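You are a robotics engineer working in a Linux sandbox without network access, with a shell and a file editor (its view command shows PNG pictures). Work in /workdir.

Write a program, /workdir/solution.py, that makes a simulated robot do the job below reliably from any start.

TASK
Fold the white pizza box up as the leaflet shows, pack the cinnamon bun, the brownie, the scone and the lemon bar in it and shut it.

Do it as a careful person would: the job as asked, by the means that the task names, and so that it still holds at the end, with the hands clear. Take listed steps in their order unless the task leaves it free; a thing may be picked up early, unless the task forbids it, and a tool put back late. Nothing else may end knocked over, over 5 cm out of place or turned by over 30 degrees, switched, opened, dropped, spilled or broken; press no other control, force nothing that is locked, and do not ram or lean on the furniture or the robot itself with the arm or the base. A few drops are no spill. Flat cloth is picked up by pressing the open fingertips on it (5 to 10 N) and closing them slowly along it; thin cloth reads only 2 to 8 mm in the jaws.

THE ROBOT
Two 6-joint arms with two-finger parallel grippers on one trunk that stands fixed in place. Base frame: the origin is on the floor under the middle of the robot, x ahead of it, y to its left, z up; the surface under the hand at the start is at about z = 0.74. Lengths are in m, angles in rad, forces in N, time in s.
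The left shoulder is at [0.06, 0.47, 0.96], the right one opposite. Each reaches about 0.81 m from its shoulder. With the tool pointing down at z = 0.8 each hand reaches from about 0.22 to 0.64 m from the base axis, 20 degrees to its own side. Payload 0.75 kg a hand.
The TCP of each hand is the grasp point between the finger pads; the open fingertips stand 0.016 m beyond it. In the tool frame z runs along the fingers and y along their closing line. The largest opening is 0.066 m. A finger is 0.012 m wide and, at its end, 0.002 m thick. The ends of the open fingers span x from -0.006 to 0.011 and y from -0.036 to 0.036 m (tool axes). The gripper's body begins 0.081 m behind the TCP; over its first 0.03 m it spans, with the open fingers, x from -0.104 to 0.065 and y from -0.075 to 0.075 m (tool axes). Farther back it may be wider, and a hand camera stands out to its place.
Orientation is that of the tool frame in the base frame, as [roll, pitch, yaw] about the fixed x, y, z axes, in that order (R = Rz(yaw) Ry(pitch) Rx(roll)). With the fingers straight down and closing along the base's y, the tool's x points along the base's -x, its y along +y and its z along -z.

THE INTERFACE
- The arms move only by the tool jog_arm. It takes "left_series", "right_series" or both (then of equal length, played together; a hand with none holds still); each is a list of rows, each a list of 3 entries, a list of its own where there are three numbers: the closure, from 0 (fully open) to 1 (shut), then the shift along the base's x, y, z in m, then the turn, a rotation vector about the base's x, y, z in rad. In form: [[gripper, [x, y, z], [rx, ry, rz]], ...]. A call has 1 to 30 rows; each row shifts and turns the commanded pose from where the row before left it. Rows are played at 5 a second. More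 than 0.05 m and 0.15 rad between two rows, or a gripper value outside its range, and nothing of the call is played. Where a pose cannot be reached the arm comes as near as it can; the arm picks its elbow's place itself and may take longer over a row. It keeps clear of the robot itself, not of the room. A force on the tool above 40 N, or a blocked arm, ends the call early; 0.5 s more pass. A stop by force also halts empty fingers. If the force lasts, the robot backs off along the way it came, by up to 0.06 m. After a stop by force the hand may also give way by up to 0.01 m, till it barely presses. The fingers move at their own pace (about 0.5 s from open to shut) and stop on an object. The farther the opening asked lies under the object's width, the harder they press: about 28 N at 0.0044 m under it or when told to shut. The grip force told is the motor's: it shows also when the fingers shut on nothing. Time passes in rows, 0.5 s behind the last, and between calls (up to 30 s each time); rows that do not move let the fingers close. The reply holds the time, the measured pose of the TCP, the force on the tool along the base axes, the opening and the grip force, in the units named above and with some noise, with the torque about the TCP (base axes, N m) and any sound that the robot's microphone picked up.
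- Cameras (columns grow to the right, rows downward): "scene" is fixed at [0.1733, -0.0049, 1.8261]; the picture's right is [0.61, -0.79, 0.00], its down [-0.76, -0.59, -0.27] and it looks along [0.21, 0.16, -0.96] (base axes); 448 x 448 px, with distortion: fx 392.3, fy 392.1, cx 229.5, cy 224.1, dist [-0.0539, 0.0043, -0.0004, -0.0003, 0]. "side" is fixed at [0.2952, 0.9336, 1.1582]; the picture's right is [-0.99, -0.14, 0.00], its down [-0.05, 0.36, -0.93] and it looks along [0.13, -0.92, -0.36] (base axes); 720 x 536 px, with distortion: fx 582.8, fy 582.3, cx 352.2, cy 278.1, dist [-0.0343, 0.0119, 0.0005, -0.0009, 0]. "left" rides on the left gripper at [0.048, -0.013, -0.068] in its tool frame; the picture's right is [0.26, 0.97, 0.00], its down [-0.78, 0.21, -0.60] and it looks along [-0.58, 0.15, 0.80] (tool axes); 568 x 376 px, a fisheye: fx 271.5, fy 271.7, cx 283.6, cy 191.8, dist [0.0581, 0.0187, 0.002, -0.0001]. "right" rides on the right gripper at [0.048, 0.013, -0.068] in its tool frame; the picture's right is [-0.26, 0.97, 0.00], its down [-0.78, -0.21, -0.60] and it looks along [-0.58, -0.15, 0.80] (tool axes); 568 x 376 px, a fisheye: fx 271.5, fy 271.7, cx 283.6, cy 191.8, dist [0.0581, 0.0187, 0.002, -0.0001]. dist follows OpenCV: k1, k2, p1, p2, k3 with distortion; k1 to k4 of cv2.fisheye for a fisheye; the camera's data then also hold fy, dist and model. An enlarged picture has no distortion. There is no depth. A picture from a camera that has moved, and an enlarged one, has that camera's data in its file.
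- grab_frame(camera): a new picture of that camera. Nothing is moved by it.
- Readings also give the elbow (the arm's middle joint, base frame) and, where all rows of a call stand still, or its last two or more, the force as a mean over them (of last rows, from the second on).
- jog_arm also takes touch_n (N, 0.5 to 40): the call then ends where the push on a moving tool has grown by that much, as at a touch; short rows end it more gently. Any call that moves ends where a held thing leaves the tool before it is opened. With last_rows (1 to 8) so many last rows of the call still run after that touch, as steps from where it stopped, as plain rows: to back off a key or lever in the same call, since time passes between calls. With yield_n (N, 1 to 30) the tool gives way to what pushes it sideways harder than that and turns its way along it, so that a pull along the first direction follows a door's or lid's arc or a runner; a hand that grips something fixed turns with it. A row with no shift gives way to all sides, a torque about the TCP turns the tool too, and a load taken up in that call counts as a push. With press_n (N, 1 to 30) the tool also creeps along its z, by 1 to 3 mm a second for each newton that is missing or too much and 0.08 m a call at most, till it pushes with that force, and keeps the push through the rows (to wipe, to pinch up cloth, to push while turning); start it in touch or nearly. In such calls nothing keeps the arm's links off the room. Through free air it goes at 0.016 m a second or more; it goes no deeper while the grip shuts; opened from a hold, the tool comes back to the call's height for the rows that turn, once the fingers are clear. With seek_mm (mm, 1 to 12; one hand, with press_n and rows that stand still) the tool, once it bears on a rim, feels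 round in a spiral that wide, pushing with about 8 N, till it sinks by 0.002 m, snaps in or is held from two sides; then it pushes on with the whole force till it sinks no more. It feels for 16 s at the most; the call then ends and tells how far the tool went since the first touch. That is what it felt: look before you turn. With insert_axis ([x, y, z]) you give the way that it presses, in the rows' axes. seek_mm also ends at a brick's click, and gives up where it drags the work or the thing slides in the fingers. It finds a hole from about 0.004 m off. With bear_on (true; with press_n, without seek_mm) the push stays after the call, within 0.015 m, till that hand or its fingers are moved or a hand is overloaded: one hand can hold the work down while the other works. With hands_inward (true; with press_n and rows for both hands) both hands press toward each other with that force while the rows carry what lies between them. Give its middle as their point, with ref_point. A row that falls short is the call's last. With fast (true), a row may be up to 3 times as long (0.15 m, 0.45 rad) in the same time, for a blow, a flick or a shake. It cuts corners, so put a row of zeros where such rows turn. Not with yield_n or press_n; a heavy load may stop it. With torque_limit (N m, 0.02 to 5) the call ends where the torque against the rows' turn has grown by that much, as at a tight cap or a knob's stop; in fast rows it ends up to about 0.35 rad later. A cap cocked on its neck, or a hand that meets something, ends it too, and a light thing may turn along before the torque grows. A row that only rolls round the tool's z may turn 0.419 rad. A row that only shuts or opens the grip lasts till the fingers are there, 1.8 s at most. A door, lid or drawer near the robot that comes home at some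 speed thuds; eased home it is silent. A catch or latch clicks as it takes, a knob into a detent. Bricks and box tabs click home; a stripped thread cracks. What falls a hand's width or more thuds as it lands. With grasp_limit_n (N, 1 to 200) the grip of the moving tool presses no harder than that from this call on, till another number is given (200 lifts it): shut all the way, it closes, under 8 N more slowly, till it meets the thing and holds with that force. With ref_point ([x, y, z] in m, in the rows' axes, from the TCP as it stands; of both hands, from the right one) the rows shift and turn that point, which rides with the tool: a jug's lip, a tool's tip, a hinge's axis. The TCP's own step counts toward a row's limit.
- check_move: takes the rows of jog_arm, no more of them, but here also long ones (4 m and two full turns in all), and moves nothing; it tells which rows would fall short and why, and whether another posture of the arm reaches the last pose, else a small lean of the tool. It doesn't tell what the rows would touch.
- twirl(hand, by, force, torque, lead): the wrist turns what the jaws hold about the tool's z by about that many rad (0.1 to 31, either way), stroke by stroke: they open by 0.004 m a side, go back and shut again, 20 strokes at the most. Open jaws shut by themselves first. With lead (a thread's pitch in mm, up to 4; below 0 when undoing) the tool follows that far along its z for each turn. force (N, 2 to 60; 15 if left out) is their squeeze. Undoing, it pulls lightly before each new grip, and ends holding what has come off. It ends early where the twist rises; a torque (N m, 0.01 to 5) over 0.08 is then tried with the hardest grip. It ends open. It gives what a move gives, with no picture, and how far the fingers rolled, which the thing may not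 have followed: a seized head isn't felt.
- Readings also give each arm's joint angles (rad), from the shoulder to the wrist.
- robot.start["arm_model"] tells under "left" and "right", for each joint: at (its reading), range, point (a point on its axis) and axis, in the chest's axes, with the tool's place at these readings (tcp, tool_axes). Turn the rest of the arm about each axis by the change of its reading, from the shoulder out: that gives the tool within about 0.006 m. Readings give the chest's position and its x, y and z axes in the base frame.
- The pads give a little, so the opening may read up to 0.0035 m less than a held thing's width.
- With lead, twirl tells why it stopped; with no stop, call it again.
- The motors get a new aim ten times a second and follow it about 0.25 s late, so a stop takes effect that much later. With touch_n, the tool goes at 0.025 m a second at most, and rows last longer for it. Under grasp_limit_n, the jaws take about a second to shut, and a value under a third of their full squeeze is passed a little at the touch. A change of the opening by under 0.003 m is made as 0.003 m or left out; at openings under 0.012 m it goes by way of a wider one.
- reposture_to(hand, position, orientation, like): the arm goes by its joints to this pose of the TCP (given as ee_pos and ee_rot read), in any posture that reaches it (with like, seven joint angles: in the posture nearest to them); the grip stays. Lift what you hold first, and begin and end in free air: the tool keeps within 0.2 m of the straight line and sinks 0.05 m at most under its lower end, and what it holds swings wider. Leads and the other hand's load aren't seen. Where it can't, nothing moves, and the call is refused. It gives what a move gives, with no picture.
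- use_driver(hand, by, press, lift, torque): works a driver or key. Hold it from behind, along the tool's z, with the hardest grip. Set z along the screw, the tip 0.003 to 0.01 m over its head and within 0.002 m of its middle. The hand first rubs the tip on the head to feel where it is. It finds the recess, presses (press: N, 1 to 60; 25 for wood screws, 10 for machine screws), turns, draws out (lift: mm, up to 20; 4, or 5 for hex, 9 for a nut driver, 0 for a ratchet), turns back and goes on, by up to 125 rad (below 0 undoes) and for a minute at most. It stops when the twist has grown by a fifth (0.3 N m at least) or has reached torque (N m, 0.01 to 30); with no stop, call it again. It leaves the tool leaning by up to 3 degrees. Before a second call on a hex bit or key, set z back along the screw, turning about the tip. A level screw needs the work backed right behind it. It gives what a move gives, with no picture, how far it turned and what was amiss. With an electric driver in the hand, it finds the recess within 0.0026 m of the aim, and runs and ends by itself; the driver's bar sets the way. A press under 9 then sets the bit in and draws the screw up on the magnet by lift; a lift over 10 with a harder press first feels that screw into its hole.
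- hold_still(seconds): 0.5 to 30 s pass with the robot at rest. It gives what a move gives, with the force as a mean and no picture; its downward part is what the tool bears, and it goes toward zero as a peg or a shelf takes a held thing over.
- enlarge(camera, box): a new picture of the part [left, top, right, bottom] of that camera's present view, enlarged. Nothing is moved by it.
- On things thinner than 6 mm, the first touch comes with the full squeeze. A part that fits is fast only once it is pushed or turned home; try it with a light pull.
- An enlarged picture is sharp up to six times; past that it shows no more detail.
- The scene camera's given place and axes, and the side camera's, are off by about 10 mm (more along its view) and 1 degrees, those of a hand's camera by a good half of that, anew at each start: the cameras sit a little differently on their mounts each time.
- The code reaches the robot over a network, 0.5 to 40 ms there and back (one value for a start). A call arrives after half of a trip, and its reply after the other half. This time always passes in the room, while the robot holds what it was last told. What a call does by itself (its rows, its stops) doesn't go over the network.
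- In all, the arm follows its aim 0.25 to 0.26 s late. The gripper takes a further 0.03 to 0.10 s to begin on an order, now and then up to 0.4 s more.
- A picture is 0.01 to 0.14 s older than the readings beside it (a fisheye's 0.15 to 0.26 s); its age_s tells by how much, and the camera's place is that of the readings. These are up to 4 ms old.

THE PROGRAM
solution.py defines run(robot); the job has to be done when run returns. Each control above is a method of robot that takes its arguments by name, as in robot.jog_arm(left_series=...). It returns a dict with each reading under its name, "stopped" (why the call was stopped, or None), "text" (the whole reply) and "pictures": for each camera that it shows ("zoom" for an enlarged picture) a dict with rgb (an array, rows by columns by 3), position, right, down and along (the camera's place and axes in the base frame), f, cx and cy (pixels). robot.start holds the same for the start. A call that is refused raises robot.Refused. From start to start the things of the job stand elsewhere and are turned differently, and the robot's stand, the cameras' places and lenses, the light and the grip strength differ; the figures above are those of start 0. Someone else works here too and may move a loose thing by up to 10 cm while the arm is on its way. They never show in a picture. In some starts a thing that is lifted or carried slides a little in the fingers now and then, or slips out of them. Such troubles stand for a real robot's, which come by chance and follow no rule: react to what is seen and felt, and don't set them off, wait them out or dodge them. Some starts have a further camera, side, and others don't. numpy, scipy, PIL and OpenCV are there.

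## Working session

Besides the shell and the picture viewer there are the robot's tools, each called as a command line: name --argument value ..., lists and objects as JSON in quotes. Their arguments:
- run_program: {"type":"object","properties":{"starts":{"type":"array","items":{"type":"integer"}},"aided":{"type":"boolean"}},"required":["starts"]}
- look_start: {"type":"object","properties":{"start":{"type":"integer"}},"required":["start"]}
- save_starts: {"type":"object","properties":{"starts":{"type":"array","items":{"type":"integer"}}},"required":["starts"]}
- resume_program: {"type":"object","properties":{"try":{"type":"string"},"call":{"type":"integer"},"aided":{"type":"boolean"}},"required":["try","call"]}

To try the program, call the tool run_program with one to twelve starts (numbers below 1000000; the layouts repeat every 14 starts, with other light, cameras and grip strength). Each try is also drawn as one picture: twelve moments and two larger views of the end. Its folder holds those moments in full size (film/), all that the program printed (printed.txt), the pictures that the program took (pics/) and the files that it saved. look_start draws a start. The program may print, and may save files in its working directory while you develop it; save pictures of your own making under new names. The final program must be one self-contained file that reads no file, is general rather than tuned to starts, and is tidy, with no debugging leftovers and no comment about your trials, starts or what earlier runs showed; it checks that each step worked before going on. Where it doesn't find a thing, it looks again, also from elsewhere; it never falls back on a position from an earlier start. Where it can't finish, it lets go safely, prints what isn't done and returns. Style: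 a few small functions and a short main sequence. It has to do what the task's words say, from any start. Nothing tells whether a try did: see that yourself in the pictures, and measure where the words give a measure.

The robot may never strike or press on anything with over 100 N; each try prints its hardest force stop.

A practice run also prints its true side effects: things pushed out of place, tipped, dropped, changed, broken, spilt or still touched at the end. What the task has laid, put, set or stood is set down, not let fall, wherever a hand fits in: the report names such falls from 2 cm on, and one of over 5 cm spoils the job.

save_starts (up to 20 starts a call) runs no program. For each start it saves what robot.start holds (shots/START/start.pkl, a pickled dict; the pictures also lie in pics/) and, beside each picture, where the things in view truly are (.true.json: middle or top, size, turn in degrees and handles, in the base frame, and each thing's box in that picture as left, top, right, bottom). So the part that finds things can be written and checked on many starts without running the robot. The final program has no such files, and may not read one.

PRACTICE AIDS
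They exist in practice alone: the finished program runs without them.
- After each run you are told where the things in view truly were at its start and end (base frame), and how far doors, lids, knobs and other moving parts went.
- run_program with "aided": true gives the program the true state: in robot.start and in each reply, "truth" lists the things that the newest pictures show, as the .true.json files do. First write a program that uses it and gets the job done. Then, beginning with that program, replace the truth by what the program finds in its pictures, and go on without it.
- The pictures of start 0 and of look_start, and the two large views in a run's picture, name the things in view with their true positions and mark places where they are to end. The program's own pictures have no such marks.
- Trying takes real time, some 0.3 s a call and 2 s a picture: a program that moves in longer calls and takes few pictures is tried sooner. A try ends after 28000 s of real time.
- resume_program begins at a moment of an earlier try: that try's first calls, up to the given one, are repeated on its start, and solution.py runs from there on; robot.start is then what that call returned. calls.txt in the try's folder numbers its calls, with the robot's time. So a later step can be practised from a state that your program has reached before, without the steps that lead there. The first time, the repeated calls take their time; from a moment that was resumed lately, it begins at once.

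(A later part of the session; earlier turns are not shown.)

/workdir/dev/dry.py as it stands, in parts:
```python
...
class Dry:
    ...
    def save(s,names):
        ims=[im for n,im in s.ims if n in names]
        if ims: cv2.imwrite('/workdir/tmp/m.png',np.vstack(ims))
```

```bash
cd /workdir && ls dev tmp | head -100 && cat dev/dry2.py && cat dev/feas.py && cat dev/clear.py && cat dev/suffix.py dev/build.py
```

```text
dev:
__pycache__
an1.py
an2.py
an3.py
an4.py
an5.py
an6.py
blank.py
build.py
cam.py
clear.py
drift.py
dry.py
dry2.py
ed.py
feas.py
final.py
geom0.py
geom1.py
kin.py
lib0.py
lib1.py
lib2.py
model.py
mont.py
pic.py
plot.py
reach.py
steps.py
suffix.py
tops.py
trueposes.npy

tmp:
a.py
a.txt
al.py
b.txt
cal.pkl
d.pkl
d1.py
d2.py
d3.py
d4.py
est.py
est2.py
est3.py
far.py
m.png
m2.png
obs.pkl
p.sh
room0.png
room1.png
room10.png
room11.png
room2.png
room3.png
room4.png
room5.png
room6.png
room7.png
room8.png
room9.png
s1.py
s2.py
s3.py
s4.py
t.sh
t1.py
t2.py
t3.py
t4.py
t5.py
t6.py
t7.py
v1.py
v2.py
v3.py
v4.py
import sys,pickle,glob; sys.path.append('/workdir/dev')
import numpy as np, cv2, final as S, clear as C
from scipy.spatial import cKDTree
np.set_printoptions(linewidth=220,suppress=True,precision=1)
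N=int(sys.argv[1]); verbose=len(sys.argv)>2
start=pickle.load(open(f'/workdir/shots/{N}/start.pkl','rb')); park=pickle.load(open(glob.glob(f'/workdir/runs/056_start{14+N}/parked.pkl')[0],'rb')) if N<12 else None
class Robot:
    class Refused(Exception): pass
    start=start
W={}; rows=[0]; Q={'left':[],'right':[]}
def parts(a,q=None,op=None):
    q=a.wanted if q is None else q; p,R=a.tool(q); return C.parts(a.name,p/1000,R,(a.aim.opening if op is None else op)/1000,q)
def call(s,control,**k):
    if control=='reposture_to': s.arms[k['hand']].joints=np.delete(k['like'],2)*s.arms[k['hand']].signs
    if control=='hold_still': rows[0]+=5*k['seconds']
    if control=='jog_arm':
        rows[0]+=len(k.get('left_series') or k['right_series'])+3
        for a in s.arms.values(): a.joints=a.wanted; a.opening=max(a.aim.opening,42 if W.get('food') else 8.5)
    return dict(stopped=None,text='')
S.Arms.call=call
_play=S.Arms.play
def play(s,steps,grip=None,carrying=False):
    now={h:(a.wanted,a.aim) for h,a in s.arms.items()}
    for k,st in enumerate(steps):
        for h,(q,g) in st.items():
            if np.abs(q-now[h][0]).max()>0.5: print('   JUMP',h,now[h][0],q)
        now.update(st); A={h:parts(s.arms[h],q,g.opening) for h,(q,g) in now.items()}
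        line=sys._getframe(1)
        while line.f_code.co_name in('go','swing','rise','step_aside'): line=line.f_back
        for h in st:
            d,n=C.static(A[h]); W[h[0]]=min(W.get(h[0],(9,'')),(d,n+':%d'%line.f_lineno)); Q[h].append(now[h][0])
            if sys._getframe(1).f_code.co_name=='swing':
                for name,(R,t) in s.box.frames().items():
                    poly=S.PANELS[name][3].astype('f4')
                    for a,P in A[h].items():
                        L=(s.box.local(P*1000)-t)@R; dz=np.abs(L[:,2]-1.5)-1.5; m=(dz<15)&(L[:,:2]>poly.min(0)-15).all(1)&(L[:,:2]<poly.max(0)+15).all(1)
                        if m.any():
                            dp=np.array([-cv2.pointPolygonTest(poly,(float(x),float(y)),True) for x,y in L[m,:2]]); key='sw%s%d'%(h[0],line.f_lineno)
                            W[key]=min(W.get(key,(9,'')),(np.hypot(np.maximum(dp,0),np.maximum(dz[m],0)).min()/1000,key+':'+a+'/'+name))
        if k%2==0 and np.linalg.norm(s.left.tool(now['left'][0])[0]-s.right.tool(now['right'][0])[0])<400:
            d,n=C.handhand(A['left'],A['right']); W['hh']=min(W.get('hh',(9,'')),(d,n+':%d'%line.f_lineno))
    _play(s,steps,grip)
S.Arms.play=play
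def look(s,ranges={},slack=20,**e): s.box=s.box.altered(**e); return 0
S.Bot.look=look
def scene_view(s,centre=None,size=0): return S.View(park['scene'] if centre is None else park['food'])
S.Bot.scene_view=scene_view
T={t['name']:t for t in __import__('json').load(open(f'/workdir/shots/{N}/pics/000_scene.true.json'))} if park is None else {t['name']:t for t in park['truth']}
def find_blank(bot):
    for h,a in bot.arms.items(): bot.reposture(h,a.aside())
    B=T['white pizza box']; bot.box=S.Box([B['centre'][0]*1000,B['centre'][1]*1000,S.wrap(B['yaw']-180)])
    if park:
        v=S.View(park['blank']); bot.box=S.fit_box(S.Plan(v,bot.box.world([0,-70,0]),310,1.5),bot.box,{}); v.align(bot.box,(6,3,2)); bot.scene.eye,bot.scene.axes=v.eye,v.axes
    return True
def calibrate(bot):
    for hand,arm in bot.arms.items():
        p=start['pictures'][hand]; v=S.View(p); a0=S.Arm(hand,start); t,R=a0.tool(a0.joints); e,Ax=R.T@(v.eye-t),R.T@v.axes; out=[]
        for point,lx,ly,cl in S.SHOTS[hand]:
            g=bot.aim(point,S.leaning(lx,ly,S.yawed(cl)@S.X),66)
            if not arm.reaches(g): out.append('-'); continue
            bot.swing(**{hand:g}); v.eye,v.axes=g.tcp()+g.axes@e,g.axes@Ax; px=v.project(bot.box.world(S.BORDER))
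            m=(px>5).all(1)&(px<[563,300]).all(1); n=S.BORDER_NORMALS[m]; out.append('%d/%d'%(m.sum(),np.linalg.eigvalsh(n.T@n)[1]))
        bot.step_aside(hand); print('  ',hand,*out)
    return True
placed={}
def locate(bot,p):
    t=T[p.name]; return placed.get(p.name,np.r_[np.array(t['centre'][:2])*1000,750]),t['yaw']
def pack(bot,p):
    f,y=locate(bot,p); n=[0]; W['food']=(9,'')
    def loc(b,p_,*areas):
        n[0]+=1; return (f,y) if n[0]==1 else (b.box.world([*p.spot,3]),0)
    S.locate=loc; S.Bot.hand_view=lambda s,h:(None,None); S.find_pastry=lambda *a:(1,f,y); return S.pack(bot,p)
S.find_pastries=lambda bot:{p.name:(1,*locate(bot,p)) for p in S.PASTRIES}
_survey=S.survey
def survey(bot):
    if bot.obstacles is None:
        _survey(bot); plan,room=bot.obstacles; im=np.clip(plan.take(plan.view.rgb)[...,::-1],0,255).astype('u1').copy(); im[np.abs(room)<5]=(0,0,255)
        for pl,col in ((S.OPEN_PLACE,(255,0,0)),(S.FRONT_PLACE,(0,160,0)),(S.PACKING_PLACE,(255,0,255))):
            b=S.Box(S.free_place(bot,*pl)); print('   place',b.pose); cv2.polylines(im,[plan.project(b.world(np.c_[pl[1],np.zeros(len(pl[1]))])).astype('i4')],True,col)
        cv2.imwrite(f'/workdir/tmp/room{N}.png',np.ascontiguousarray(im.transpose(1,0,2)[::-1,::-1][40:290]))
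    else: bot.step_aside(*S.HANDS)
    return True
S.survey=survey
bot=S.Bot(Robot)
for what,step,*args in S.JOB:
    step={'find_blank':find_blank,'calibrate':calibrate,'pack':pack}.get(step.__name__,step); W.clear(); r0=rows[0]
    for q in Q.values(): q.clear()
    try: ok=step(bot,*args)
    except S.Failed as e:
        import traceback; tb=traceback.extract_tb(e.__traceback__); ok='FAILED %s @%s'%(e,[(f.name,f.lineno) for f in tb[1:3]])
    bad=[ '%d:%s'%(v[0]*1000,v[1]) for k,v in W.items() if v[0]<(0.012 if k[:2]=='sw' else 0.015)]
    if verbose or ok is not True and ok is not np.True_ or bad: print('%-26s'%what[:26],ok,bot.box.pose,'%ds'%((rows[0]-r0)/5),*bad,*(['%s el%.2f p%.2f r%.1f..%.1f'%(h[0],np.array(q)[:,2].min(),np.array(q)[:,4].min(),np.array(q)[:,5].min(),np.array(q)[:,5].max()) for h,q in Q.items() if q] if verbose else []))
    if isinstance(ok,str) and not verbose: break
print('total',rows[0]/5)
"""feasible box poses per job: margins of reach; saves tmp/feas.pkl"""
import sys,pickle,copy,itertools; sys.path.append('/workdir/dev')
import numpy as np, final as S, reach as R
REC=[]
def play(s,steps,grip=None,carrying=False):
    sw=sys._getframe(1).f_code.co_name=='swing'
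    for k,st in enumerate(steps):
        for h,(q,g) in st.items():
            if (k==len(steps)-1 or (not sw and k%4==0)) and g.point[2]<1020: REC.append((h,g))
    R.play(s,steps)
S.Arms.play=play
def record():
    bot=R.bot; out={}
    for k,(what,step,*args) in enumerate(S.JOB):
        if k<4: continue
        step=R.pack if step is S.pack else step
        pose=[403,-132,0] if k<8 else [400,-75,0] if k<12 else [400,-70,-3] if k<19 else [390,20,0]
        REC.clear(); bot=R.attempt(bot,pose,step,args); b=S.Box(pose)
        out[k]=[(h,b.local(g.tcp()),b.axes().T@g.axes) for h,g in REC]
    return out
def margins(h,P,A,poses,err=np.zeros(6)):
    """vectorised IK over poses; returns min margins: span(mm), elbow, roll, platform, pitch"""
    a=R.bot.arms[h]; c,s=S.cos(poses[:,2]),S.sin(poses[:,2]); B=np.zeros((len(poses),3,3)); B[:,0,0]=B[:,1,1]=c; B[:,1,0]=s; B[:,0,1]=-s; B[:,2,2]=1
    tcp=B@P+np.c_[poses[:,:2],np.full(len(poses),740)]; ax=B@A; w=tcp-a.shoulder-ax[:,:,2]*S.HAND; span=np.linalg.norm(w,axis=1); sp=np.minimum(span,605)
    waist=np.arctan2(w[:,1],w[:,0]); lift=np.arccos(w[:,2]/span)-np.arccos((S.UPPER_ARM**2+sp**2-300**2)/(2*S.UPPER_ARM*sp))-S.CROOK
    el=np.arccos((sp**2-S.UPPER_ARM**2-300**2)/(2*S.UPPER_ARM*300))+S.CROOK
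    F=S.Rotation.from_euler('ZY',np.c_[waist,lift+el-np.pi/2]).as_matrix(); rest=F.transpose(0,2,1)@ax@S.TOOL_ON_WRIST.T
    q3=np.arctan2(rest[:,1,0],-rest[:,2,0]); q4=np.arccos(np.clip(rest[:,0,0],-1,1)); q5=np.arctan2(rest[:,0,1],rest[:,0,2])
    C=R.CORN@ax.transpose(0,2,1)+tcp[:,None]; dx,dz=C[...,0]-200,C[...,2]-833
    plat=np.where((dx<0)&(dz<0),np.maximum(dx,dz),np.hypot(np.maximum(dx,0),np.maximum(dz,0))).min(1)
    return np.c_[602-span,3.05-np.maximum(abs(q5),abs(q3)),1.2217-lift,plat,q4,2.199-q4]
def job_margins(aims,poses): 
    M={h:np.min([margins(h,P,A,poses) for hh,P,A in aims if hh==h] or [np.full((len(poses),6),99.)],axis=0) for h in S.HANDS}; return M
def code(M):
    out=np.full(len(M['left']),'.')
    for h in S.HANDS:
        m=M[h]
        out[m[:,4]<0.2]='s'
    for h in S.HANDS:
        m=M[h]; out[m[:,3]<3]='P'; out[(m[:,1]<0.15)|(m[:,5]<0.05)]='w'; out[(m[:,0]<8)|(m[:,2]<0.04)]=h[0].upper()
    return out
if __name__=='__main__':
    rec=record(); groups=eval(sys.argv[1]); XS,YS,AS=map(eval,sys.argv[2:5])
    poses=np.array([[x,y,a] for y in YS for a in AS for x in XS],float)
    for g in groups:
        c=code(job_margins([a for k in g for a in rec[k]],poses)).reshape(len(YS),len(AS),len(XS))
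        print(g,[S.JOB[k][0] for k in g][0],'yaws',list(AS),'x',list(XS))
        for y,row in zip(YS,c): print('%5d'%y,*[''.join(r) for r in row])
"""clearance checks and drawings (development only)"""
import numpy as np, cv2
from scipy.spatial import cKDTree
from model import *
def _box(x0,x1,y0,y1,z0,z1,st=0.006):
    g=[np.linspace(a,b,max(2,int((b-a)/st)+2)) for a,b in ((x0,x1),(y0,y1),(z0,z1))]
    P=np.stack(np.meshgrid(*g,indexing='ij'),-1).reshape(-1,3)
    e=np.zeros(len(P),bool)
    for k in range(3): e|=(P[:,k]==g[k][0])|(P[:,k]==g[k][-1])
    return P[e]
BODY={'rail':_box(-.02,.03,-.075,.075,-.111,-.078),'house':_box(-.028,.028,-.03,.03,-.2,-.111),'d405':np.r_[_box(-.118,-.065,-.022,.022,-.155,-.098),_box(-.07,-.02,-.015,.015,-.14,-.11)]}
def _finger():
    P=[]
    zs=[-.078,-.055,-.035,.016]
    for z in np.linspace(-.078,.016,24):
        x0,x1,y0,y1=[np.interp(z,zs,v) for v in ([-.036,-.030,-.022,-.0025],[.03,.033,.026,.0095],[.007,.007,.005,0],[.028,.028,.023,.0015])]
        P+=[[x,y,z] for x in np.linspace(x0,x1,6) for y in (y0,y1)]+[[x,(y0+y1)/2,z] for x in (x0,x1)]
    return np.array(P)
FING=_finger()
def parts(h,p,R,op,q=None):
    s=0.013*(1 if h=='right' else -1)
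    D=dict(BODY,fish=_box(.03,.065,s-.014,s+.014,-.095,-.06))
    D['f+']=FING+[0,op/2,0]; D['f-']=(FING+[0,op/2,0])*[1,-1,1]
    D={k:v@R.T+p for k,v in D.items()}
    if q is not None:
        _,_,P,_=chain(h,q); e,w=P[2],P[3]; a=unit(w-e); u=unit(np.cross(a,[0.1,0.2,1])); v=np.cross(a,u)
        D['fore']=np.array([e+t*(w-e)+0.033*(np.cos(k)*u+np.sin(k)*v) for t in np.linspace(0,1.08,30) for k in np.arange(12)*0.524])
    return D
def handhand(A,B):
    best=(9,'')
    for a,P in A.items():
        t=cKDTree(P)
        for b,Q in B.items(): best=min(best,(t.query(Q)[0].min(),a+'/'+b))
    return best
def static(A):
    best=(9,'')
    for a,P in A.items():
        if a[0]=='f' and a[1] in '+-': d=9
        else: d=P[:,2].min()-TABLE
        best=min(best,(d,a+'/table'))
        dx,dz=P[:,0]-0.2,P[:,2]-0.833
        best=min(best,(np.where((dx<0)&(dz<0),np.maximum(dx,dz),np.hypot(np.maximum(dx,0),np.maximum(dz,0))).min(),a+'/platform'))
    return best
def tobox(P,box): return (P-box.world([0,0,0]))@box.axes()*1000
def topanels(A,fr,ang,thr=8):
    out=[]
    for n,(R,t) in frames(ang).items():
        poly=np.array(PANELS[n][3],'f4')
        for a,P in A.items():
            L=(tobox(P,fr)-t)@R; dz=np.abs(L[:,2]-1.5)-1.5
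            k=(dz<thr)&(L[:,:2]>poly.min(0)-thr).all(1)&(L[:,:2]<poly.max(0)+thr).all(1)
            if not k.any(): continue
            dp=np.array([-cv2.pointPolygonTest(poly,(float(x),float(y)),True) for x,y in L[k,:2]])
            d=np.hypot(np.maximum(dp,0),np.maximum(dz[k],0)).min()
            if d<thr: out.append((round(d),a+'/'+n))
    return sorted(out)
def draw(hands,fr,ang,title='',k=0.8,size=(400,300)):
    ims=[]
    for ax,org in (((1,0),(0.58,0.5)),((1,2),(0.58,0.92)),((0,2),(0.5,0.92))):
        im=np.full((size[1],size[0],3),255,'u1')
        sg=np.array([1,1 if ax[1]==0 else -1])
        f=lambda P:(P[:,ax]*sg*k+np.array(org)*size).astype('i4')
        for h,A in hands.items():
            for P in A.values(): cv2.polylines(im,[cv2.convexHull(f(tobox(P,fr)))],True,(200,60,0) if h=='left' else (0,0,200))
        for P in polys(ang).values(): cv2.polylines(im,[f(P)],True,(0,130,0))
        cv2.rectangle(im,(0,0),size,(0,0,0)); ims.append(im)
    cv2.putText(ims[0],title,(3,14),0,0.45,(0,0,0))
    return np.hstack(ims)
import pickle, time, traceback, sys
np.set_printoptions(linewidth=220, suppress=True, precision=1)
_D = dict(calls=0, n=0, truth=[], clock=0, job='', pic=None, log=None)
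_NAMES = {'right side': 'near side', 'left side': 'far side', 'right front ear': 'near front ear', 'right back ear': 'near back ear',
          'left front ear': 'far front ear', 'left back ear': 'far back ear', 'front wall': 'front', 'wall top': 'rim', 'inner wall': 'inner',
          'back wall': 'back', 'lid': 'lid', 'right lid wing': 'near wing', 'left lid wing': 'far wing', 'lid flap': 'flap'}
def _short(n): return ''.join(w[0] for w in n.split()).upper() if ' ' in n else n
def log(*a):
    if _D['log'] is None: _D['log'] = open('trace.txt', 'w')
    print(*a, file=_D['log'], flush=True)
class _P(pickle.Pickler):
    def persistent_id(s, o): return o.__name__ if isinstance(o, type) and globals().get(o.__name__) is o and o.__module__ == __name__ else None
class _U(pickle.Unpickler):
    def persistent_load(s, n): return globals()[n]
def _dump(o, name):
    with open(name, 'wb') as f: _P(f).dump(o)
_call = Arms.call
def _mycall(s, control, **k):
    r = _call(s, control, **k); _D['calls'] += 1; _D['clock'] = r.get('clock', _D['clock'])
    f = sys._getframe(1)
    while f.f_code.co_name in ('play', 'go', 'swing', 'wait', 'rise', 'step_aside', 'scene_view', 'hand_view', 'go_on', '<listcomp>'): f = f.f_back
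    where = '%s:%d' % (f.f_code.co_name, f.f_lineno)
    if control in ('grab_frame', 'enlarge'):
        _D['truth'] = r.get('truth') or []; _D['n'] += 1
        p = _D['pic'] = r['pictures']['zoom' if control == 'enlarge' else k['camera']]
        log('  pic', _D['n'], 'call', _D['calls'], k['camera'], where)
        _dump(dict(p=p, truth=_D['truth'], q={h: a.joints for h, a in s.arms.items()}, box=s.box, scene=(s.scene.eye, s.scene.axes)), 'p%03d.pkl' % _D['n'])
    else:
        B = yawed(s.box.pose[2]).T
        with open('log.pkl', 'ab') as out: pickle.dump(dict(call=_D['calls'], where=where, control=control, moved=[h for h in HANDS if h + '_series' in k], stopped=r['stopped'], clock=r['clock'],
            **{h: dict(q=a.joints, cmd=tuple(a.commanded), load=a.load, wanted=a.wanted, sent=a.sent, heading=a.heading, force=a.aim.force, errors=a.errors.copy()) for h, a in s.arms.items()}), out)
        hs = [h for h in HANDS if control == 'hold_still' or h + '_series' in k or k.get('hand') == h]
        log('c%d %.0fs %s' % (_D['calls'], r['clock'], where), *['| %s e%s F%s o%.1f' % (h[0], (B @ s.arms[h].lag()).round().astype(int), (-B @ s.arms[h].load[:3]).round().astype(int), s.arms[h].opening) for h in hs])
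    for l in r['text'].split('\n'):
        if l and not l.startswith(('clock', 'left_', 'right_', 'chest', 'left joints', 'right joints', 'stops so far', 'taken')) and 'of its own' not in l: log('  >>', l[:170])
    return r
Arms.call = _mycall
def _true():
    T = {t['name']: t for t in _D['truth']}; B = T.get('white pizza box')
    return T, (None if B is None else np.array([1000 * B['centre'][0], 1000 * B['centre'][1], wrap(B['yaw'] - 180)])), {_NAMES[n[16:]]: t['now'] for n, t in T.items() if n[16:] in _NAMES}
_fit = fit_box
def fit_box(plan, box, ranges, *a, **k):
    t = time.process_time(); out = _fit(plan, box, ranges, *a, **k); T, pose, ang = _true()
    im = np.clip(plan.take(plan.view.rgb)[..., ::-1], 0, 255).astype('u1').copy()
    for name, (R, sh) in out.frames().items():
        P = out.world(np.c_[PANELS[name][3], np.full(len(PANELS[name][3]), 1.5)] @ R.T + sh)
        cv2.polylines(im, [np.round(16 * plan.project(P)).astype('i4')], True, (0, 0, 255), 1, cv2.LINE_AA, 4)
    cv2.imwrite('z%03d.png' % _D['n'], np.ascontiguousarray(im.transpose(1, 0, 2)[::-1, ::-1]))
    log('  L%d' % _D['n'], out.pose, 'moved', out.pose - box.pose, 'mis %.2f' % plan.mismatch(out), '' if pose is None else 'err %s' % (out.pose - pose), 'tip %.0f' % out.tip if out.tip else '',
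        *['%s=%.0f/%s' % (_short(n), out.angle[n], '%.0f' % ang[n] if n in ang else '?') for n in PANELS if n in ranges or (n in ang and abs(ang[n] - out.angle[n]) > 5)], '%.1fs' % (time.process_time() - t))
    return out
_align = View.align
def _myalign(s, box, reaches):
    e, A = s.eye, s.axes; ok = _align(s, box, reaches); log('  align', ok, np.array(getattr(s, 'quality', 0)), s.eye - e, np.degrees(turn_vector(s.axes @ A.T))); return ok
View.align = _myalign
_fit_arms = fit_arms
def fit_arms(bot, shots):
    before = bot.box.pose.copy(); r = _fit_arms(bot, shots); log('  fit_arms %.2f' % r, len(shots), 'gauge', bot.box.pose - before)
    for h, a in bot.arms.items(): log('   ', h, a.errors * np.repeat([1000, 1000, 1, 1000, 1, 1000], 3))
    _dump([(a.name, g, v.eye, v.axes) for a, g, v in shots], 'shots.pkl')
    return r
_find = find_pastry
def find_pastry(view, pastry, *a, **k):
    r = _find(view, pastry, *a, **k); t = _true()[0].get(pastry.name)
    log('  food', pastry.name, '%.2f' % r[0], r[1], r[2], *([] if t is None else ['err', r[1][:2] - 1000 * np.array(t['centre'][:2]), 'yaw', t['yaw'], 'tilt', t['tilt']])); return r
_succeeds = succeeds
def succeeds(bot, what, step, *arguments):
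    k = [j[0] for j in JOB].index(what)
    if k < _D.get('first', 0): return True
    if k >= int(OPT.get('stop', 99)): raise StopIteration
    _dump(({n: v for n, v in vars(bot).items() if n != 'robot'}, k, _D['calls'], _D['n']), 'job%02d.state' % k)
    log('JOB', k, what, 'call', _D['calls'], '%.0fs' % _D['clock'])
    def traced(*a):
        try: ok = step(*a)
        except Exception as e:
            log('  !!', repr(e)); raise
        if not ok: log('  !! not yet')
        return ok
    return _succeeds(bot, what, traced, *arguments)
_Bot, _run = Bot, run
def run(robot):
    if 'state' in OPT:
        state, _D['first'], _D['calls'], _D['n'] = _U(open(OPT['state'], 'rb')).load()
        def init(s, robot): vars(s).update(state, robot=robot)
        Bot.__init__ = init
    try: _run(robot)
    except StopIteration: print('stopped as asked')
    except Exception: print(traceback.format_exc()[-1500:])
"""build.py clean | dev [STATE.pkl] [stop=N]"""
import sys,glob
src=''.join(open(f).read() for f in sorted(glob.glob('/workdir/src/[a-z]_*.py'))).rstrip('\n')+'\n'
open('/workdir/dev/final.py','w').write(src)
if sys.argv[1]=='dev':
    opt=dict(a.split('=',1) for a in sys.argv[2:])
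    src+='\n\nOPT = %r\n'%opt+open('/workdir/dev/suffix.py').read()
if sys.argv[1]!='only': open('/workdir/solution.py','w').write(src)
compile(src,'solution.py','exec')
```

```bash
cd /workdir && ls shots/ && ls shots/8 shots/8/pics && python3 -c "
from PIL import Image
ims=[Image.open(f'shots/{s}/pics/000_scene.png').convert('RGB').resize((672,672),Image.LANCZOS) for s in (8,9,10,12)]
W=Image.new('RGB',(1344,1344))
for i,m in enumerate(ims): W.paste(m,(672*(i%2),672*(i//2)))
W.save('tmp/m.png')"
```

```text
0
1
10
11
12
13
2
3
4
5
6
7
8
9
shots/8:
pics
start.pkl

shots/8/pics:
000_left.json
000_left.png
000_left.true.json
000_right.json
000_right.png
000_right.true.json
000_scene.json
000_scene.png
000_scene.true.json
000_side.json
000_side.png
000_side.true.json
```

View /workdir/tmp/m.png

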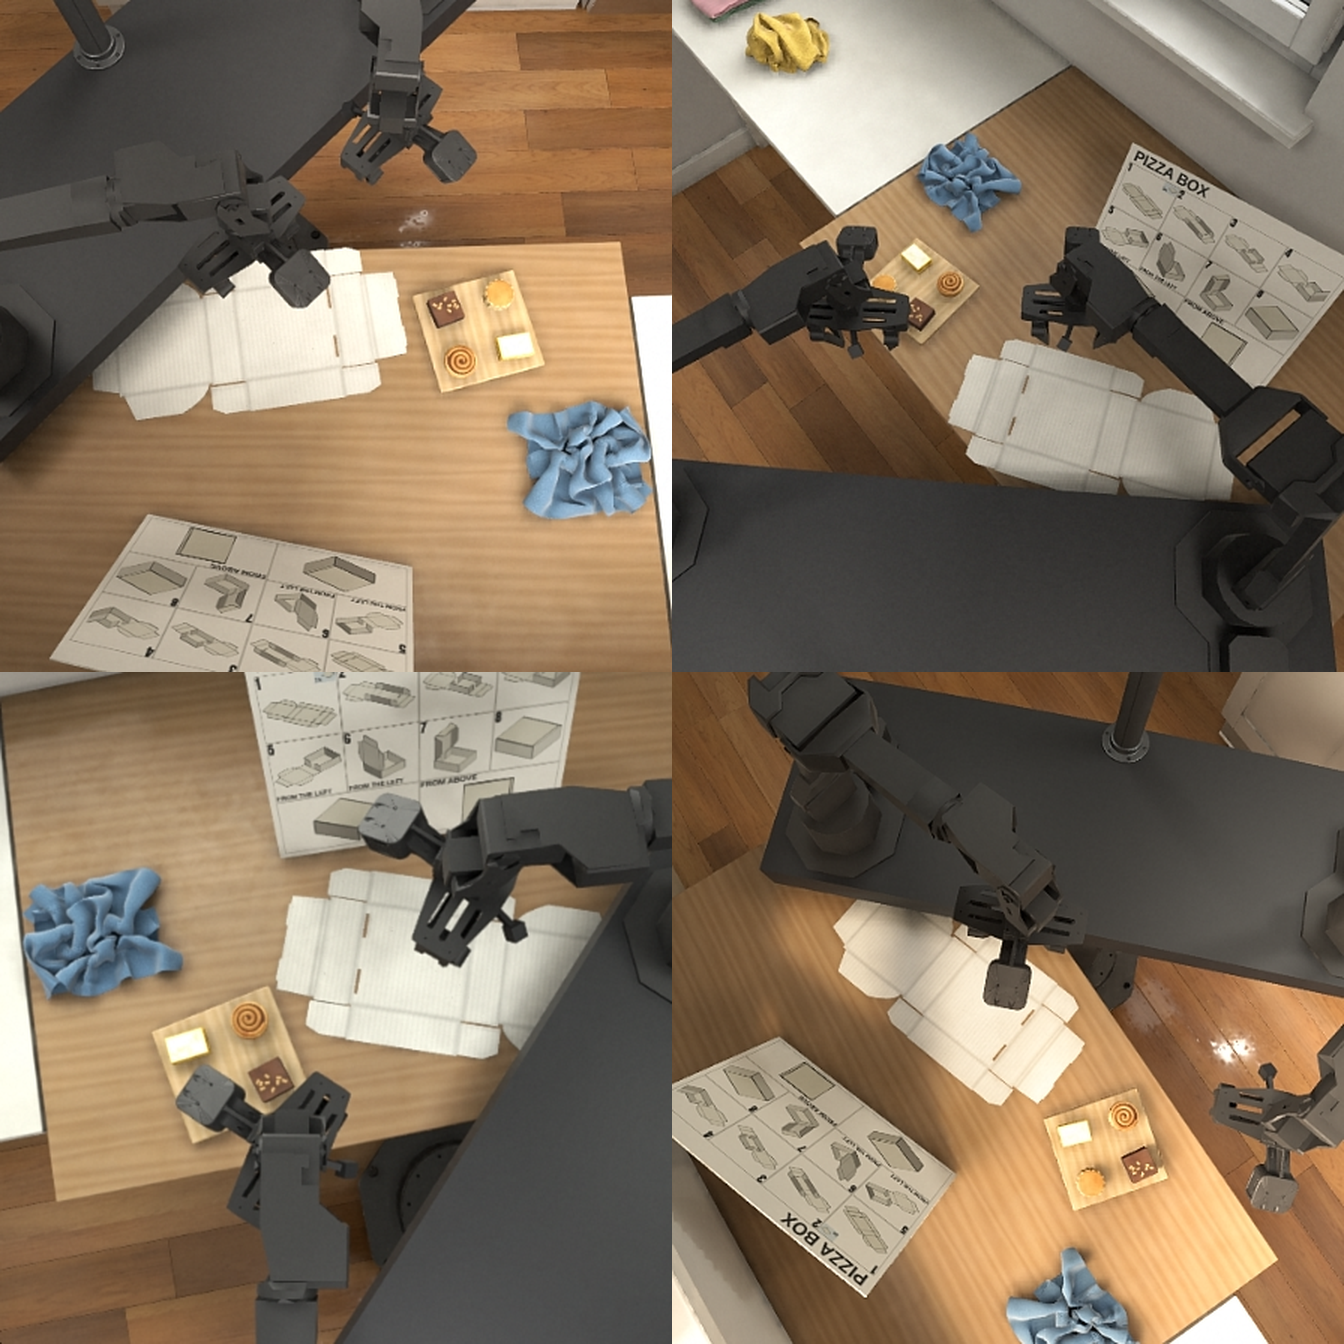

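```bash
cd /workdir && python3 dev/build.py only && for n in 8 9 10; do echo == $n; python3 dev/dry2.py $n 2>&1 | tail -12; done; cat dev/reach.py | head -60; ls runs | tail -30
```

```text
== 8
   place [ 383. -152.   -9.]
   place [370. -60.  12.]
   place [385.  30.   0.]
slide the blank into reach FAILED the right hand cannot reach [ 353. -134.  831.] @[('place_blank', 1360), ('slide', 841)] [ 362.9 -121.9  -39.5] 1s
total 1.0
== 9
   place [ 393. -142.   -9.]
   place [ 370. -130.   -6.]
   place [375.  20.   3.]
   left 324/117 206/61 150/49 267/82 290/83 240/94 151/56 242/102 144/49 144/21
   right 158/25 148/23 199/54 159/49 140/62 160/24 147/48 262/103 248/104 212/54
fold the near side wall    True [ 393. -142.   -9.] 32s -5:rail/platform:950
fold the near back ear     True [ 393. -142.   -9.] 35s 10:rail/platform:987
fold the far front ear     FAILED the left hand cannot reach [417. -80. 759.] @[('fold_ear', 996), ('go', 979)] [ 370. -130.   -6.] 25s
total 270.2
== 10
   place [423. -62.  -9.]
   place [430. -60. -15.]
   place [360.  85. -15.]
slide the blank into reach FAILED the right hand cannot reach [ 377. -197.  744.] @[('place_blank', 1360), ('slide', 855)] [423. -62.  -9.] 12s
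total 12.2
"""for each job, at which box poses it can be done (kinematics and platform only)"""
import sys,pickle,copy,itertools; sys.path.append('/workdir/dev')
import numpy as np, final as S, clear as C
start=pickle.load(open('/workdir/shots/1/start.pkl','rb'))
class Robot:
    class Refused(Exception): pass
    start=start
W={}
def call(s,control,**k):
    if control=='reposture_to': s.arms[k['hand']].joints=np.delete(k['like'],2)*s.arms[k['hand']].signs
    return dict(stopped=None,text='')
S.Arms.call=call
CORN=np.array([[x,y,z] for x,y,z in list(itertools.product((-20,30),(-75,75),(-111,-78)))+list(itertools.product((-118,-65),(-22,22),(-155,-98)))+list(itertools.product((30,65),(-27,27),(-95,-60)))+list(itertools.product((-28,28),(-30,30),(-200,)))])
def play(s,steps,grip=None,carrying=False):
    for st in steps:
        for h,(q,g) in st.items():
            a=s.arms[h]
            if np.abs(q-a.wanted).max()>1.0: W['jump']=1
            a.wanted=a.joints=q; a.aim=g; a.opening=max(g.opening,8.5); W['p']=min(W.get('p',9),q[4]); W['e']=min(W.get('e',9),q[2])
            p,R=a.tool(q); P=CORN@R.T+p; dx,dz=P[:,0]-200,P[:,2]-833
            W['plat']=min(W.get('plat',99),np.where((dx<0)&(dz<0),np.maximum(dx,dz),np.hypot(np.maximum(dx,0),np.maximum(dz,0))).min())
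S.Arms.play=play
def look(s,ranges={},slack=20,**e): s.box=s.box.altered(**e); return 0
S.Bot.look=look; S.free_place=lambda bot,best,*a: bot.box.pose.copy()
def pack(bot,p):
    for h in (82,9): bot.swing(left=bot.aim((*p.spot,h),S.leaning(0,-15),50))
    return True
bot=S.Bot(Robot)
for h,a in bot.arms.items(): bot.reposture(h,a.aside())
def attempt(bot,pose,step,args):
    b=copy.deepcopy(bot); b.box=b.box.altered(pose); W.clear()
    if b.left.aim.opening==0: b.swing(left=S.on_front(b.box))
    step(b,*args); return b
if __name__=='__main__':
  jobs=eval(sys.argv[1]); XS=eval(sys.argv[2]); YS=eval(sys.argv[3]); AS=eval(sys.argv[4])
  for k,(what,step,*args) in enumerate(S.JOB):
    if k<4: continue
    if k>max(jobs): break
    step=pack if step is S.pack else step
    if k in jobs:
        print(k,what,'  yaws',AS,'x',XS)
        for y in YS:
            row=[]
            for yaw in AS:
                t=''
                for x in XS:
                    try: attempt(bot,[x,y,yaw],step,args); t+='J' if 'jump' in W else 'P' if W['plat']<3 else 's' if W['p']<0.2 else 'e' if W['e']<0.55 else '.'
                    except S.Failed as e: t+='L' if 'left' in str(e) else 'R'
                row.append(t)
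            print('  %4d'%y,*row)
    bot=attempt(bot,[398,-135,0] if k<8 else [400,-70,-3] if k<19 else [390,20,0],step,args)
056_start16
056_start17
056_start18
056_start19
056_start20
056_start21
056_start22
056_start23
056_start24
056_start25
058_start15
059_start15
060_start15
060_start16
060_start19
061_start15
061_start17
061_start20
062_start28
062_start29
062_start30
062_start31
063_start32
063_start33
063_start34
063_start35
063_start39
063_start41
063_start42
063_start44
```

```bash
cd /workdir && python3 dev/build.py dev && cat tmp/t.sh
```

```text
#!/bin/bash
# t.sh RUNPREFIX FROMJOB TOJOB [regex]
for d in /workdir/runs/$1*; do echo "## $(basename $d)"; awk -v a=$2 -v b=$3 '/^JOB/{j=$2} j>=a && j<=b' $d/trace.txt | grep -v "^  pic" | grep -E "${4:-.}" | sed -e 's/\[ */[/g' -e 's/  */ /g' -e 's/ [0-9.]*s$//' | cut -c1-170; done
```

run_program --starts '[35,41,42]' --aided true

```text
start 35: the program ran to its end; ended at 962 s after 473 calls; force stops 0; side effects: none; picture: runs/064_start35/film.png
truly, at the start (base frame, m): white pizza box middle [0.447, -0.067, 0.741], turned 160.0 degrees; cinnamon bun middle [0.484, 0.341, 0.762], turned 87.0 degrees; white pizza box inside top [0.446, -0.068, 0.743], turned 160.0 degrees; brownie middle [0.478, 0.252, 0.761], turned 93.0 degrees; scone middle [0.386, 0.256, 0.763], turned 107.0 degrees; lemon bar middle [0.391, 0.345, 0.76], turned 172.0 degrees; bun board middle [0.435, 0.298, 0.745], turned -93.0 degrees; white pizza box right side middle [0.351, -0.031, 0.741], turned to -0.0 degrees (shut 90.0, open 0.0); white pizza box right back ear middle [0.314, -0.132, 0.741], turned to 0.0 degrees (shut 90.0, open 0.0); white pizza box right front ear middle [0.388, 0.069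, 0.741], turned to -0.0 degrees (shut 90.0, open 0.0); white pizza box back wall middle [0.41, -0.167, 0.741], turned to -0.0 degrees (shut 90.0, open 0.0); white pizza box front wall middle [0.484, 0.034, 0.741], turned to -0.0 degrees (shut 90.0, open 0.0); white pizza box wall top middle [0.494, 0.061, 0.741], turned to -0.0 degrees (shut 90.0, open 0.0); white pizza box inner wall middle [0.504, 0.088, 0.741], turned to 0.0 degrees (shut 90.0, open 0.0); white pizza box left side middle [0.543, -0.102, 0.741], turned to -0.0 degrees (shut 90.0, open 0.0); white pizza box right lid wing middle [0.288, -0.234, 0.741], turned to 0.0 degrees (shut 90.0, open 0.0)
truly, at the end (base frame, m): white pizza box middle [0.379, 0.02, 0.741], turned -176.0 degrees; cinnamon bun middle [0.355, -0.022, 0.755], turned 89.0 degrees; white pizza box inside top [0.379, 0.018, 0.743], turned -176.0 degrees; brownie middle [0.342, 0.043, 0.754], turned 94.0 degrees; scone middle [0.402, 0.047, 0.757], turned 109.0 degrees; lemon bar middle [0.415, -0.02, 0.753], turned 95.0 degrees; bun board middle [0.435, 0.298, 0.745], turned -93.0 degrees
truly, parts that move: white pizza box right side turns from 90 (shut) to 0 (open) degrees: -0 at the start, -0 to 154 on the way, 89.6 at the end; white pizza box right back ear turns from 90 (shut) to 0 (open) degrees: 0 at the start, -56 to 153.4 on the way, 89.7 at the end; white pizza box right front ear turns from 90 (shut) to 0 (open) degrees: -0 at the start, -56.1 to 156.2 on the way, 89.6 at the end; white pizza box back wall turns from 90 (shut) to 0 (open) degrees: -0 at the start, -1.9 to 90.5 on the way, 87.7 at the end; white pizza box front wall turns from 90 (shut) to 0 (open) degrees: -0 at the start, -0 to 91.7 on the way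, 89.5 at the end; white pizza box wall top turns from 90 (shut) to 0 (open) degrees: -0 at the start, -0.1 to 97.5 on the way, 86.7 at the end; white pizza box inner wall turns from 90 (shut) to 0 (open) degrees: 0 at the start, 0 to 108.8 on the way, 93.7 at the end; white pizza box left side turns from 90 (shut) to 0 (open) degrees: -0 at the start, -0 to 147.7 on the way, 89.6 at the end
Could not pack the brownie: the brownie is not under the hand.
The box is folded, packed and shut.

start 41: the program ran to its end; ended at 936 s after 465 calls; force stops 0; side effects: none; picture: runs/064_start41/film.png
truly, at the start (base frame, m): white pizza box middle [0.459, 0.002, 0.741], turned -176.0 degrees; cinnamon bun middle [0.468, 0.335, 0.762], turned 66.0 degrees; white pizza box inside top [0.459, 0.001, 0.743], turned -176.0 degrees; brownie middle [0.431, 0.254, 0.761], turned 72.0 degrees; scone middle [0.346, 0.289, 0.763], turned 86.0 degrees; lemon bar middle [0.382, 0.371, 0.76], turned 151.0 degrees; bun board middle [0.407, 0.312, 0.745], turned -114.0 degrees; white pizza box right side middle [0.357, -0.005, 0.741], turned to -0.0 degrees (shut 90.0, open 0.0); white pizza box right back ear middle [0.364, -0.111, 0.741], turned to 0.0 degrees (shut 90.0, open 0.0); white pizza box right front ear middle [0.35, 0.103, 0.741], turned to -0.0 degrees (shut 90.0, open 0.0); white pizza box inner wall middle [0.447, 0.167, 0.741], turned to 0.0 degrees (shut 90.0, open 0.0); white pizza box front wall middle [0.451, 0.109, 0.741], turned to -0.0 degrees (shut 90.0, open 0.0); white pizza box back wall middle [0.466, -0.105, 0.741], turned to -0.0 degrees (shut 90.0, open 0.0); white pizza box wall top middle [0.449, 0.138, 0.741], turned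 to -0.0 degrees (shut 90.0, open 0.0); white pizza box right lid wing middle [0.382, -0.216, 0.741], turned to 0.0 degrees (shut 90.0, open 0.0); white pizza box lid middle [0.473, -0.206, 0.741], turned to 0.0 degrees (shut 90.0, open 0.0)
truly, at the end (base frame, m): white pizza box middle [0.387, 0.014, 0.741], turned 179.0 degrees; cinnamon bun middle [0.361, -0.027, 0.755], turned 68.0 degrees; white pizza box inside top [0.387, 0.012, 0.743], turned 179.0 degrees; brownie middle [0.357, 0.042, 0.754], turned 90.0 degrees; scone middle [0.418, 0.036, 0.757], turned 86.0 degrees; lemon bar middle [0.421, -0.031, 0.753], turned 92.0 degrees; bun board middle [0.407, 0.312, 0.745], turned -114.0 degrees
truly, parts that move: white pizza box right side turns from 90 (shut) to 0 (open) degrees: -0 at the start, -0 to 153.5 on the way, 89.5 at the end; white pizza box right back ear turns from 90 (shut) to 0 (open) degrees: 0 at the start, -54.3 to 155.4 on the way, 90.7 at the end; white pizza box right front ear turns from 90 (shut) to 0 (open) degrees: -0 at the start, -54.3 to 157.3 on the way, 89.6 at the end; white pizza box inner wall turns from 90 (shut) to 0 (open) degrees: 0 at the start, 0 to 110.1 on the way, 96.8 at the end; white pizza box front wall turns from 90 (shut) to 0 (open) degrees: -0 at the start, -0 to 91.6 on the way, 89.5 at the end; white pizza box back wall turns from 90 (shut) to 0 (open) degrees: -0 at the start, -1.8 to 90.5 on the way, 87.7 at the end; white pizza box wall top turns from 90 (shut) to 0 (open) degrees: -0 at the start, -0.1 to 97.2 on the way, 83.6 at the end; white pizza box right lid wing turns from 90 (shut) to 0 (open) degrees: 0 at the start, 0 to 159.1 on the way, 93.7 at the end
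Could not pack the lemon bar: the lemon bar is not in the fingers.
The box is folded, packed and shut.

start 42: the program ran to its end; ended at 1029 s after 505 calls; force stops 0; side effects: none; picture: runs/064_start42/film.png
truly, at the start (base frame, m): white pizza box middle [0.433, -0.027, 0.741], turned 160.0 degrees; cinnamon bun middle [0.441, 0.375, 0.762], turned 114.0 degrees; white pizza box inside top [0.433, -0.029, 0.743], turned 160.0 degrees; brownie middle [0.475, 0.293, 0.761], turned 120.0 degrees; scone middle [0.392, 0.254, 0.763], turned 134.0 degrees; lemon bar middle [0.356, 0.336, 0.76], turned -161.0 degrees; white pizza box right side middle [0.337, 0.007, 0.741], turned to -0.0 degrees (shut 90.0, open 0.0); white pizza box right back ear middle [0.302, -0.093, 0.741], turned to 0.0 degrees (shut 90.0, open 0.0); bun board middle [0.416, 0.315, 0.745], turned -66.0 degrees; white pizza box back wall middle [0.397, -0.128, 0.741], turned to -0.0 degrees (shut 90.0, open 0.0); white pizza box right front ear middle [0.374, 0.108, 0.741], turned to -0.0 degrees (shut 90.0, open 0.0); white pizza box right lid wing middle [0.276, -0.197, 0.741], turned to 0.0 degrees (shut 90.0, open 0.0); white pizza box front wall middle [0.47, 0.074, 0.741], turned to -0.0 degrees (shut 90.0, open 0.0); white pizza box lid middle [0.363, -0.224, 0.741], turned to 0.0 degrees (shut 90.0, open 0.0); white pizza box wall top middle [0.479, 0.101, 0.741], turned to -0.0 degrees (shut 90.0, open 0.0); white pizza box left side middle [0.53, -0.062, 0.741], turned to -0.0 degrees (shut 90.0, open 0.0)
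truly, at the end (base frame, m): white pizza box middle [0.375, 0.023, 0.741], turned -179.0 degrees; cinnamon bun middle [0.351, -0.014, 0.755], turned 105.0 degrees; white pizza box inside top [0.375, 0.021, 0.743], turned -179.0 degrees; brownie middle [0.344, 0.055, 0.754], turned 91.0 degrees; scone middle [0.405, 0.051, 0.757], turned 134.0 degrees; lemon bar middle [0.41, -0.011, 0.753], turned -90.0 degrees; bun board middle [0.416, 0.315, 0.745], turned -66.0 degrees
truly, parts that move: white pizza box right side turns from 90 (shut) to 0 (open) degrees: -0 at the start, -0 to 153.5 on the way, 89.5 at the end; white pizza box right back ear turns from 90 (shut) to 0 (open) degrees: 0 at the start, -54.2 to 155.7 on the way, 89.5 at the end; white pizza box back wall turns from 90 (shut) to 0 (open) degrees: -0 at the start, -2 to 90.5 on the way, 87.7 at the end; white pizza box right front ear turns from 90 (shut) to 0 (open) degrees: -0 at the start, -54.3 to 155.8 on the way, 89.6 at the end; white pizza box right lid wing turns from 90 (shut) to 0 (open) degrees: 0 at the start, 0 to 151.3 on the way, 89 at the end; white pizza box front wall turns from 90 (shut) to 0 (open) degrees: -0 at the start, -0 to 91.3 on the way, 89.5 at the end; white pizza box lid turns from 90 (shut) to 0 (open) degrees: 0 at the start, -1.8 to 94 on the way, 94 at the end; white pizza box wall top turns from 90 (shut) to 0 (open) degrees: -0 at the start, -0.1 to 97.6 on the way, 85.4 at the end
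Could not fold the far side wall yet.
Could not pack the cinnamon bun: the cinnamon bun is not in the fingers.
The box is folded, packed and shut.
```

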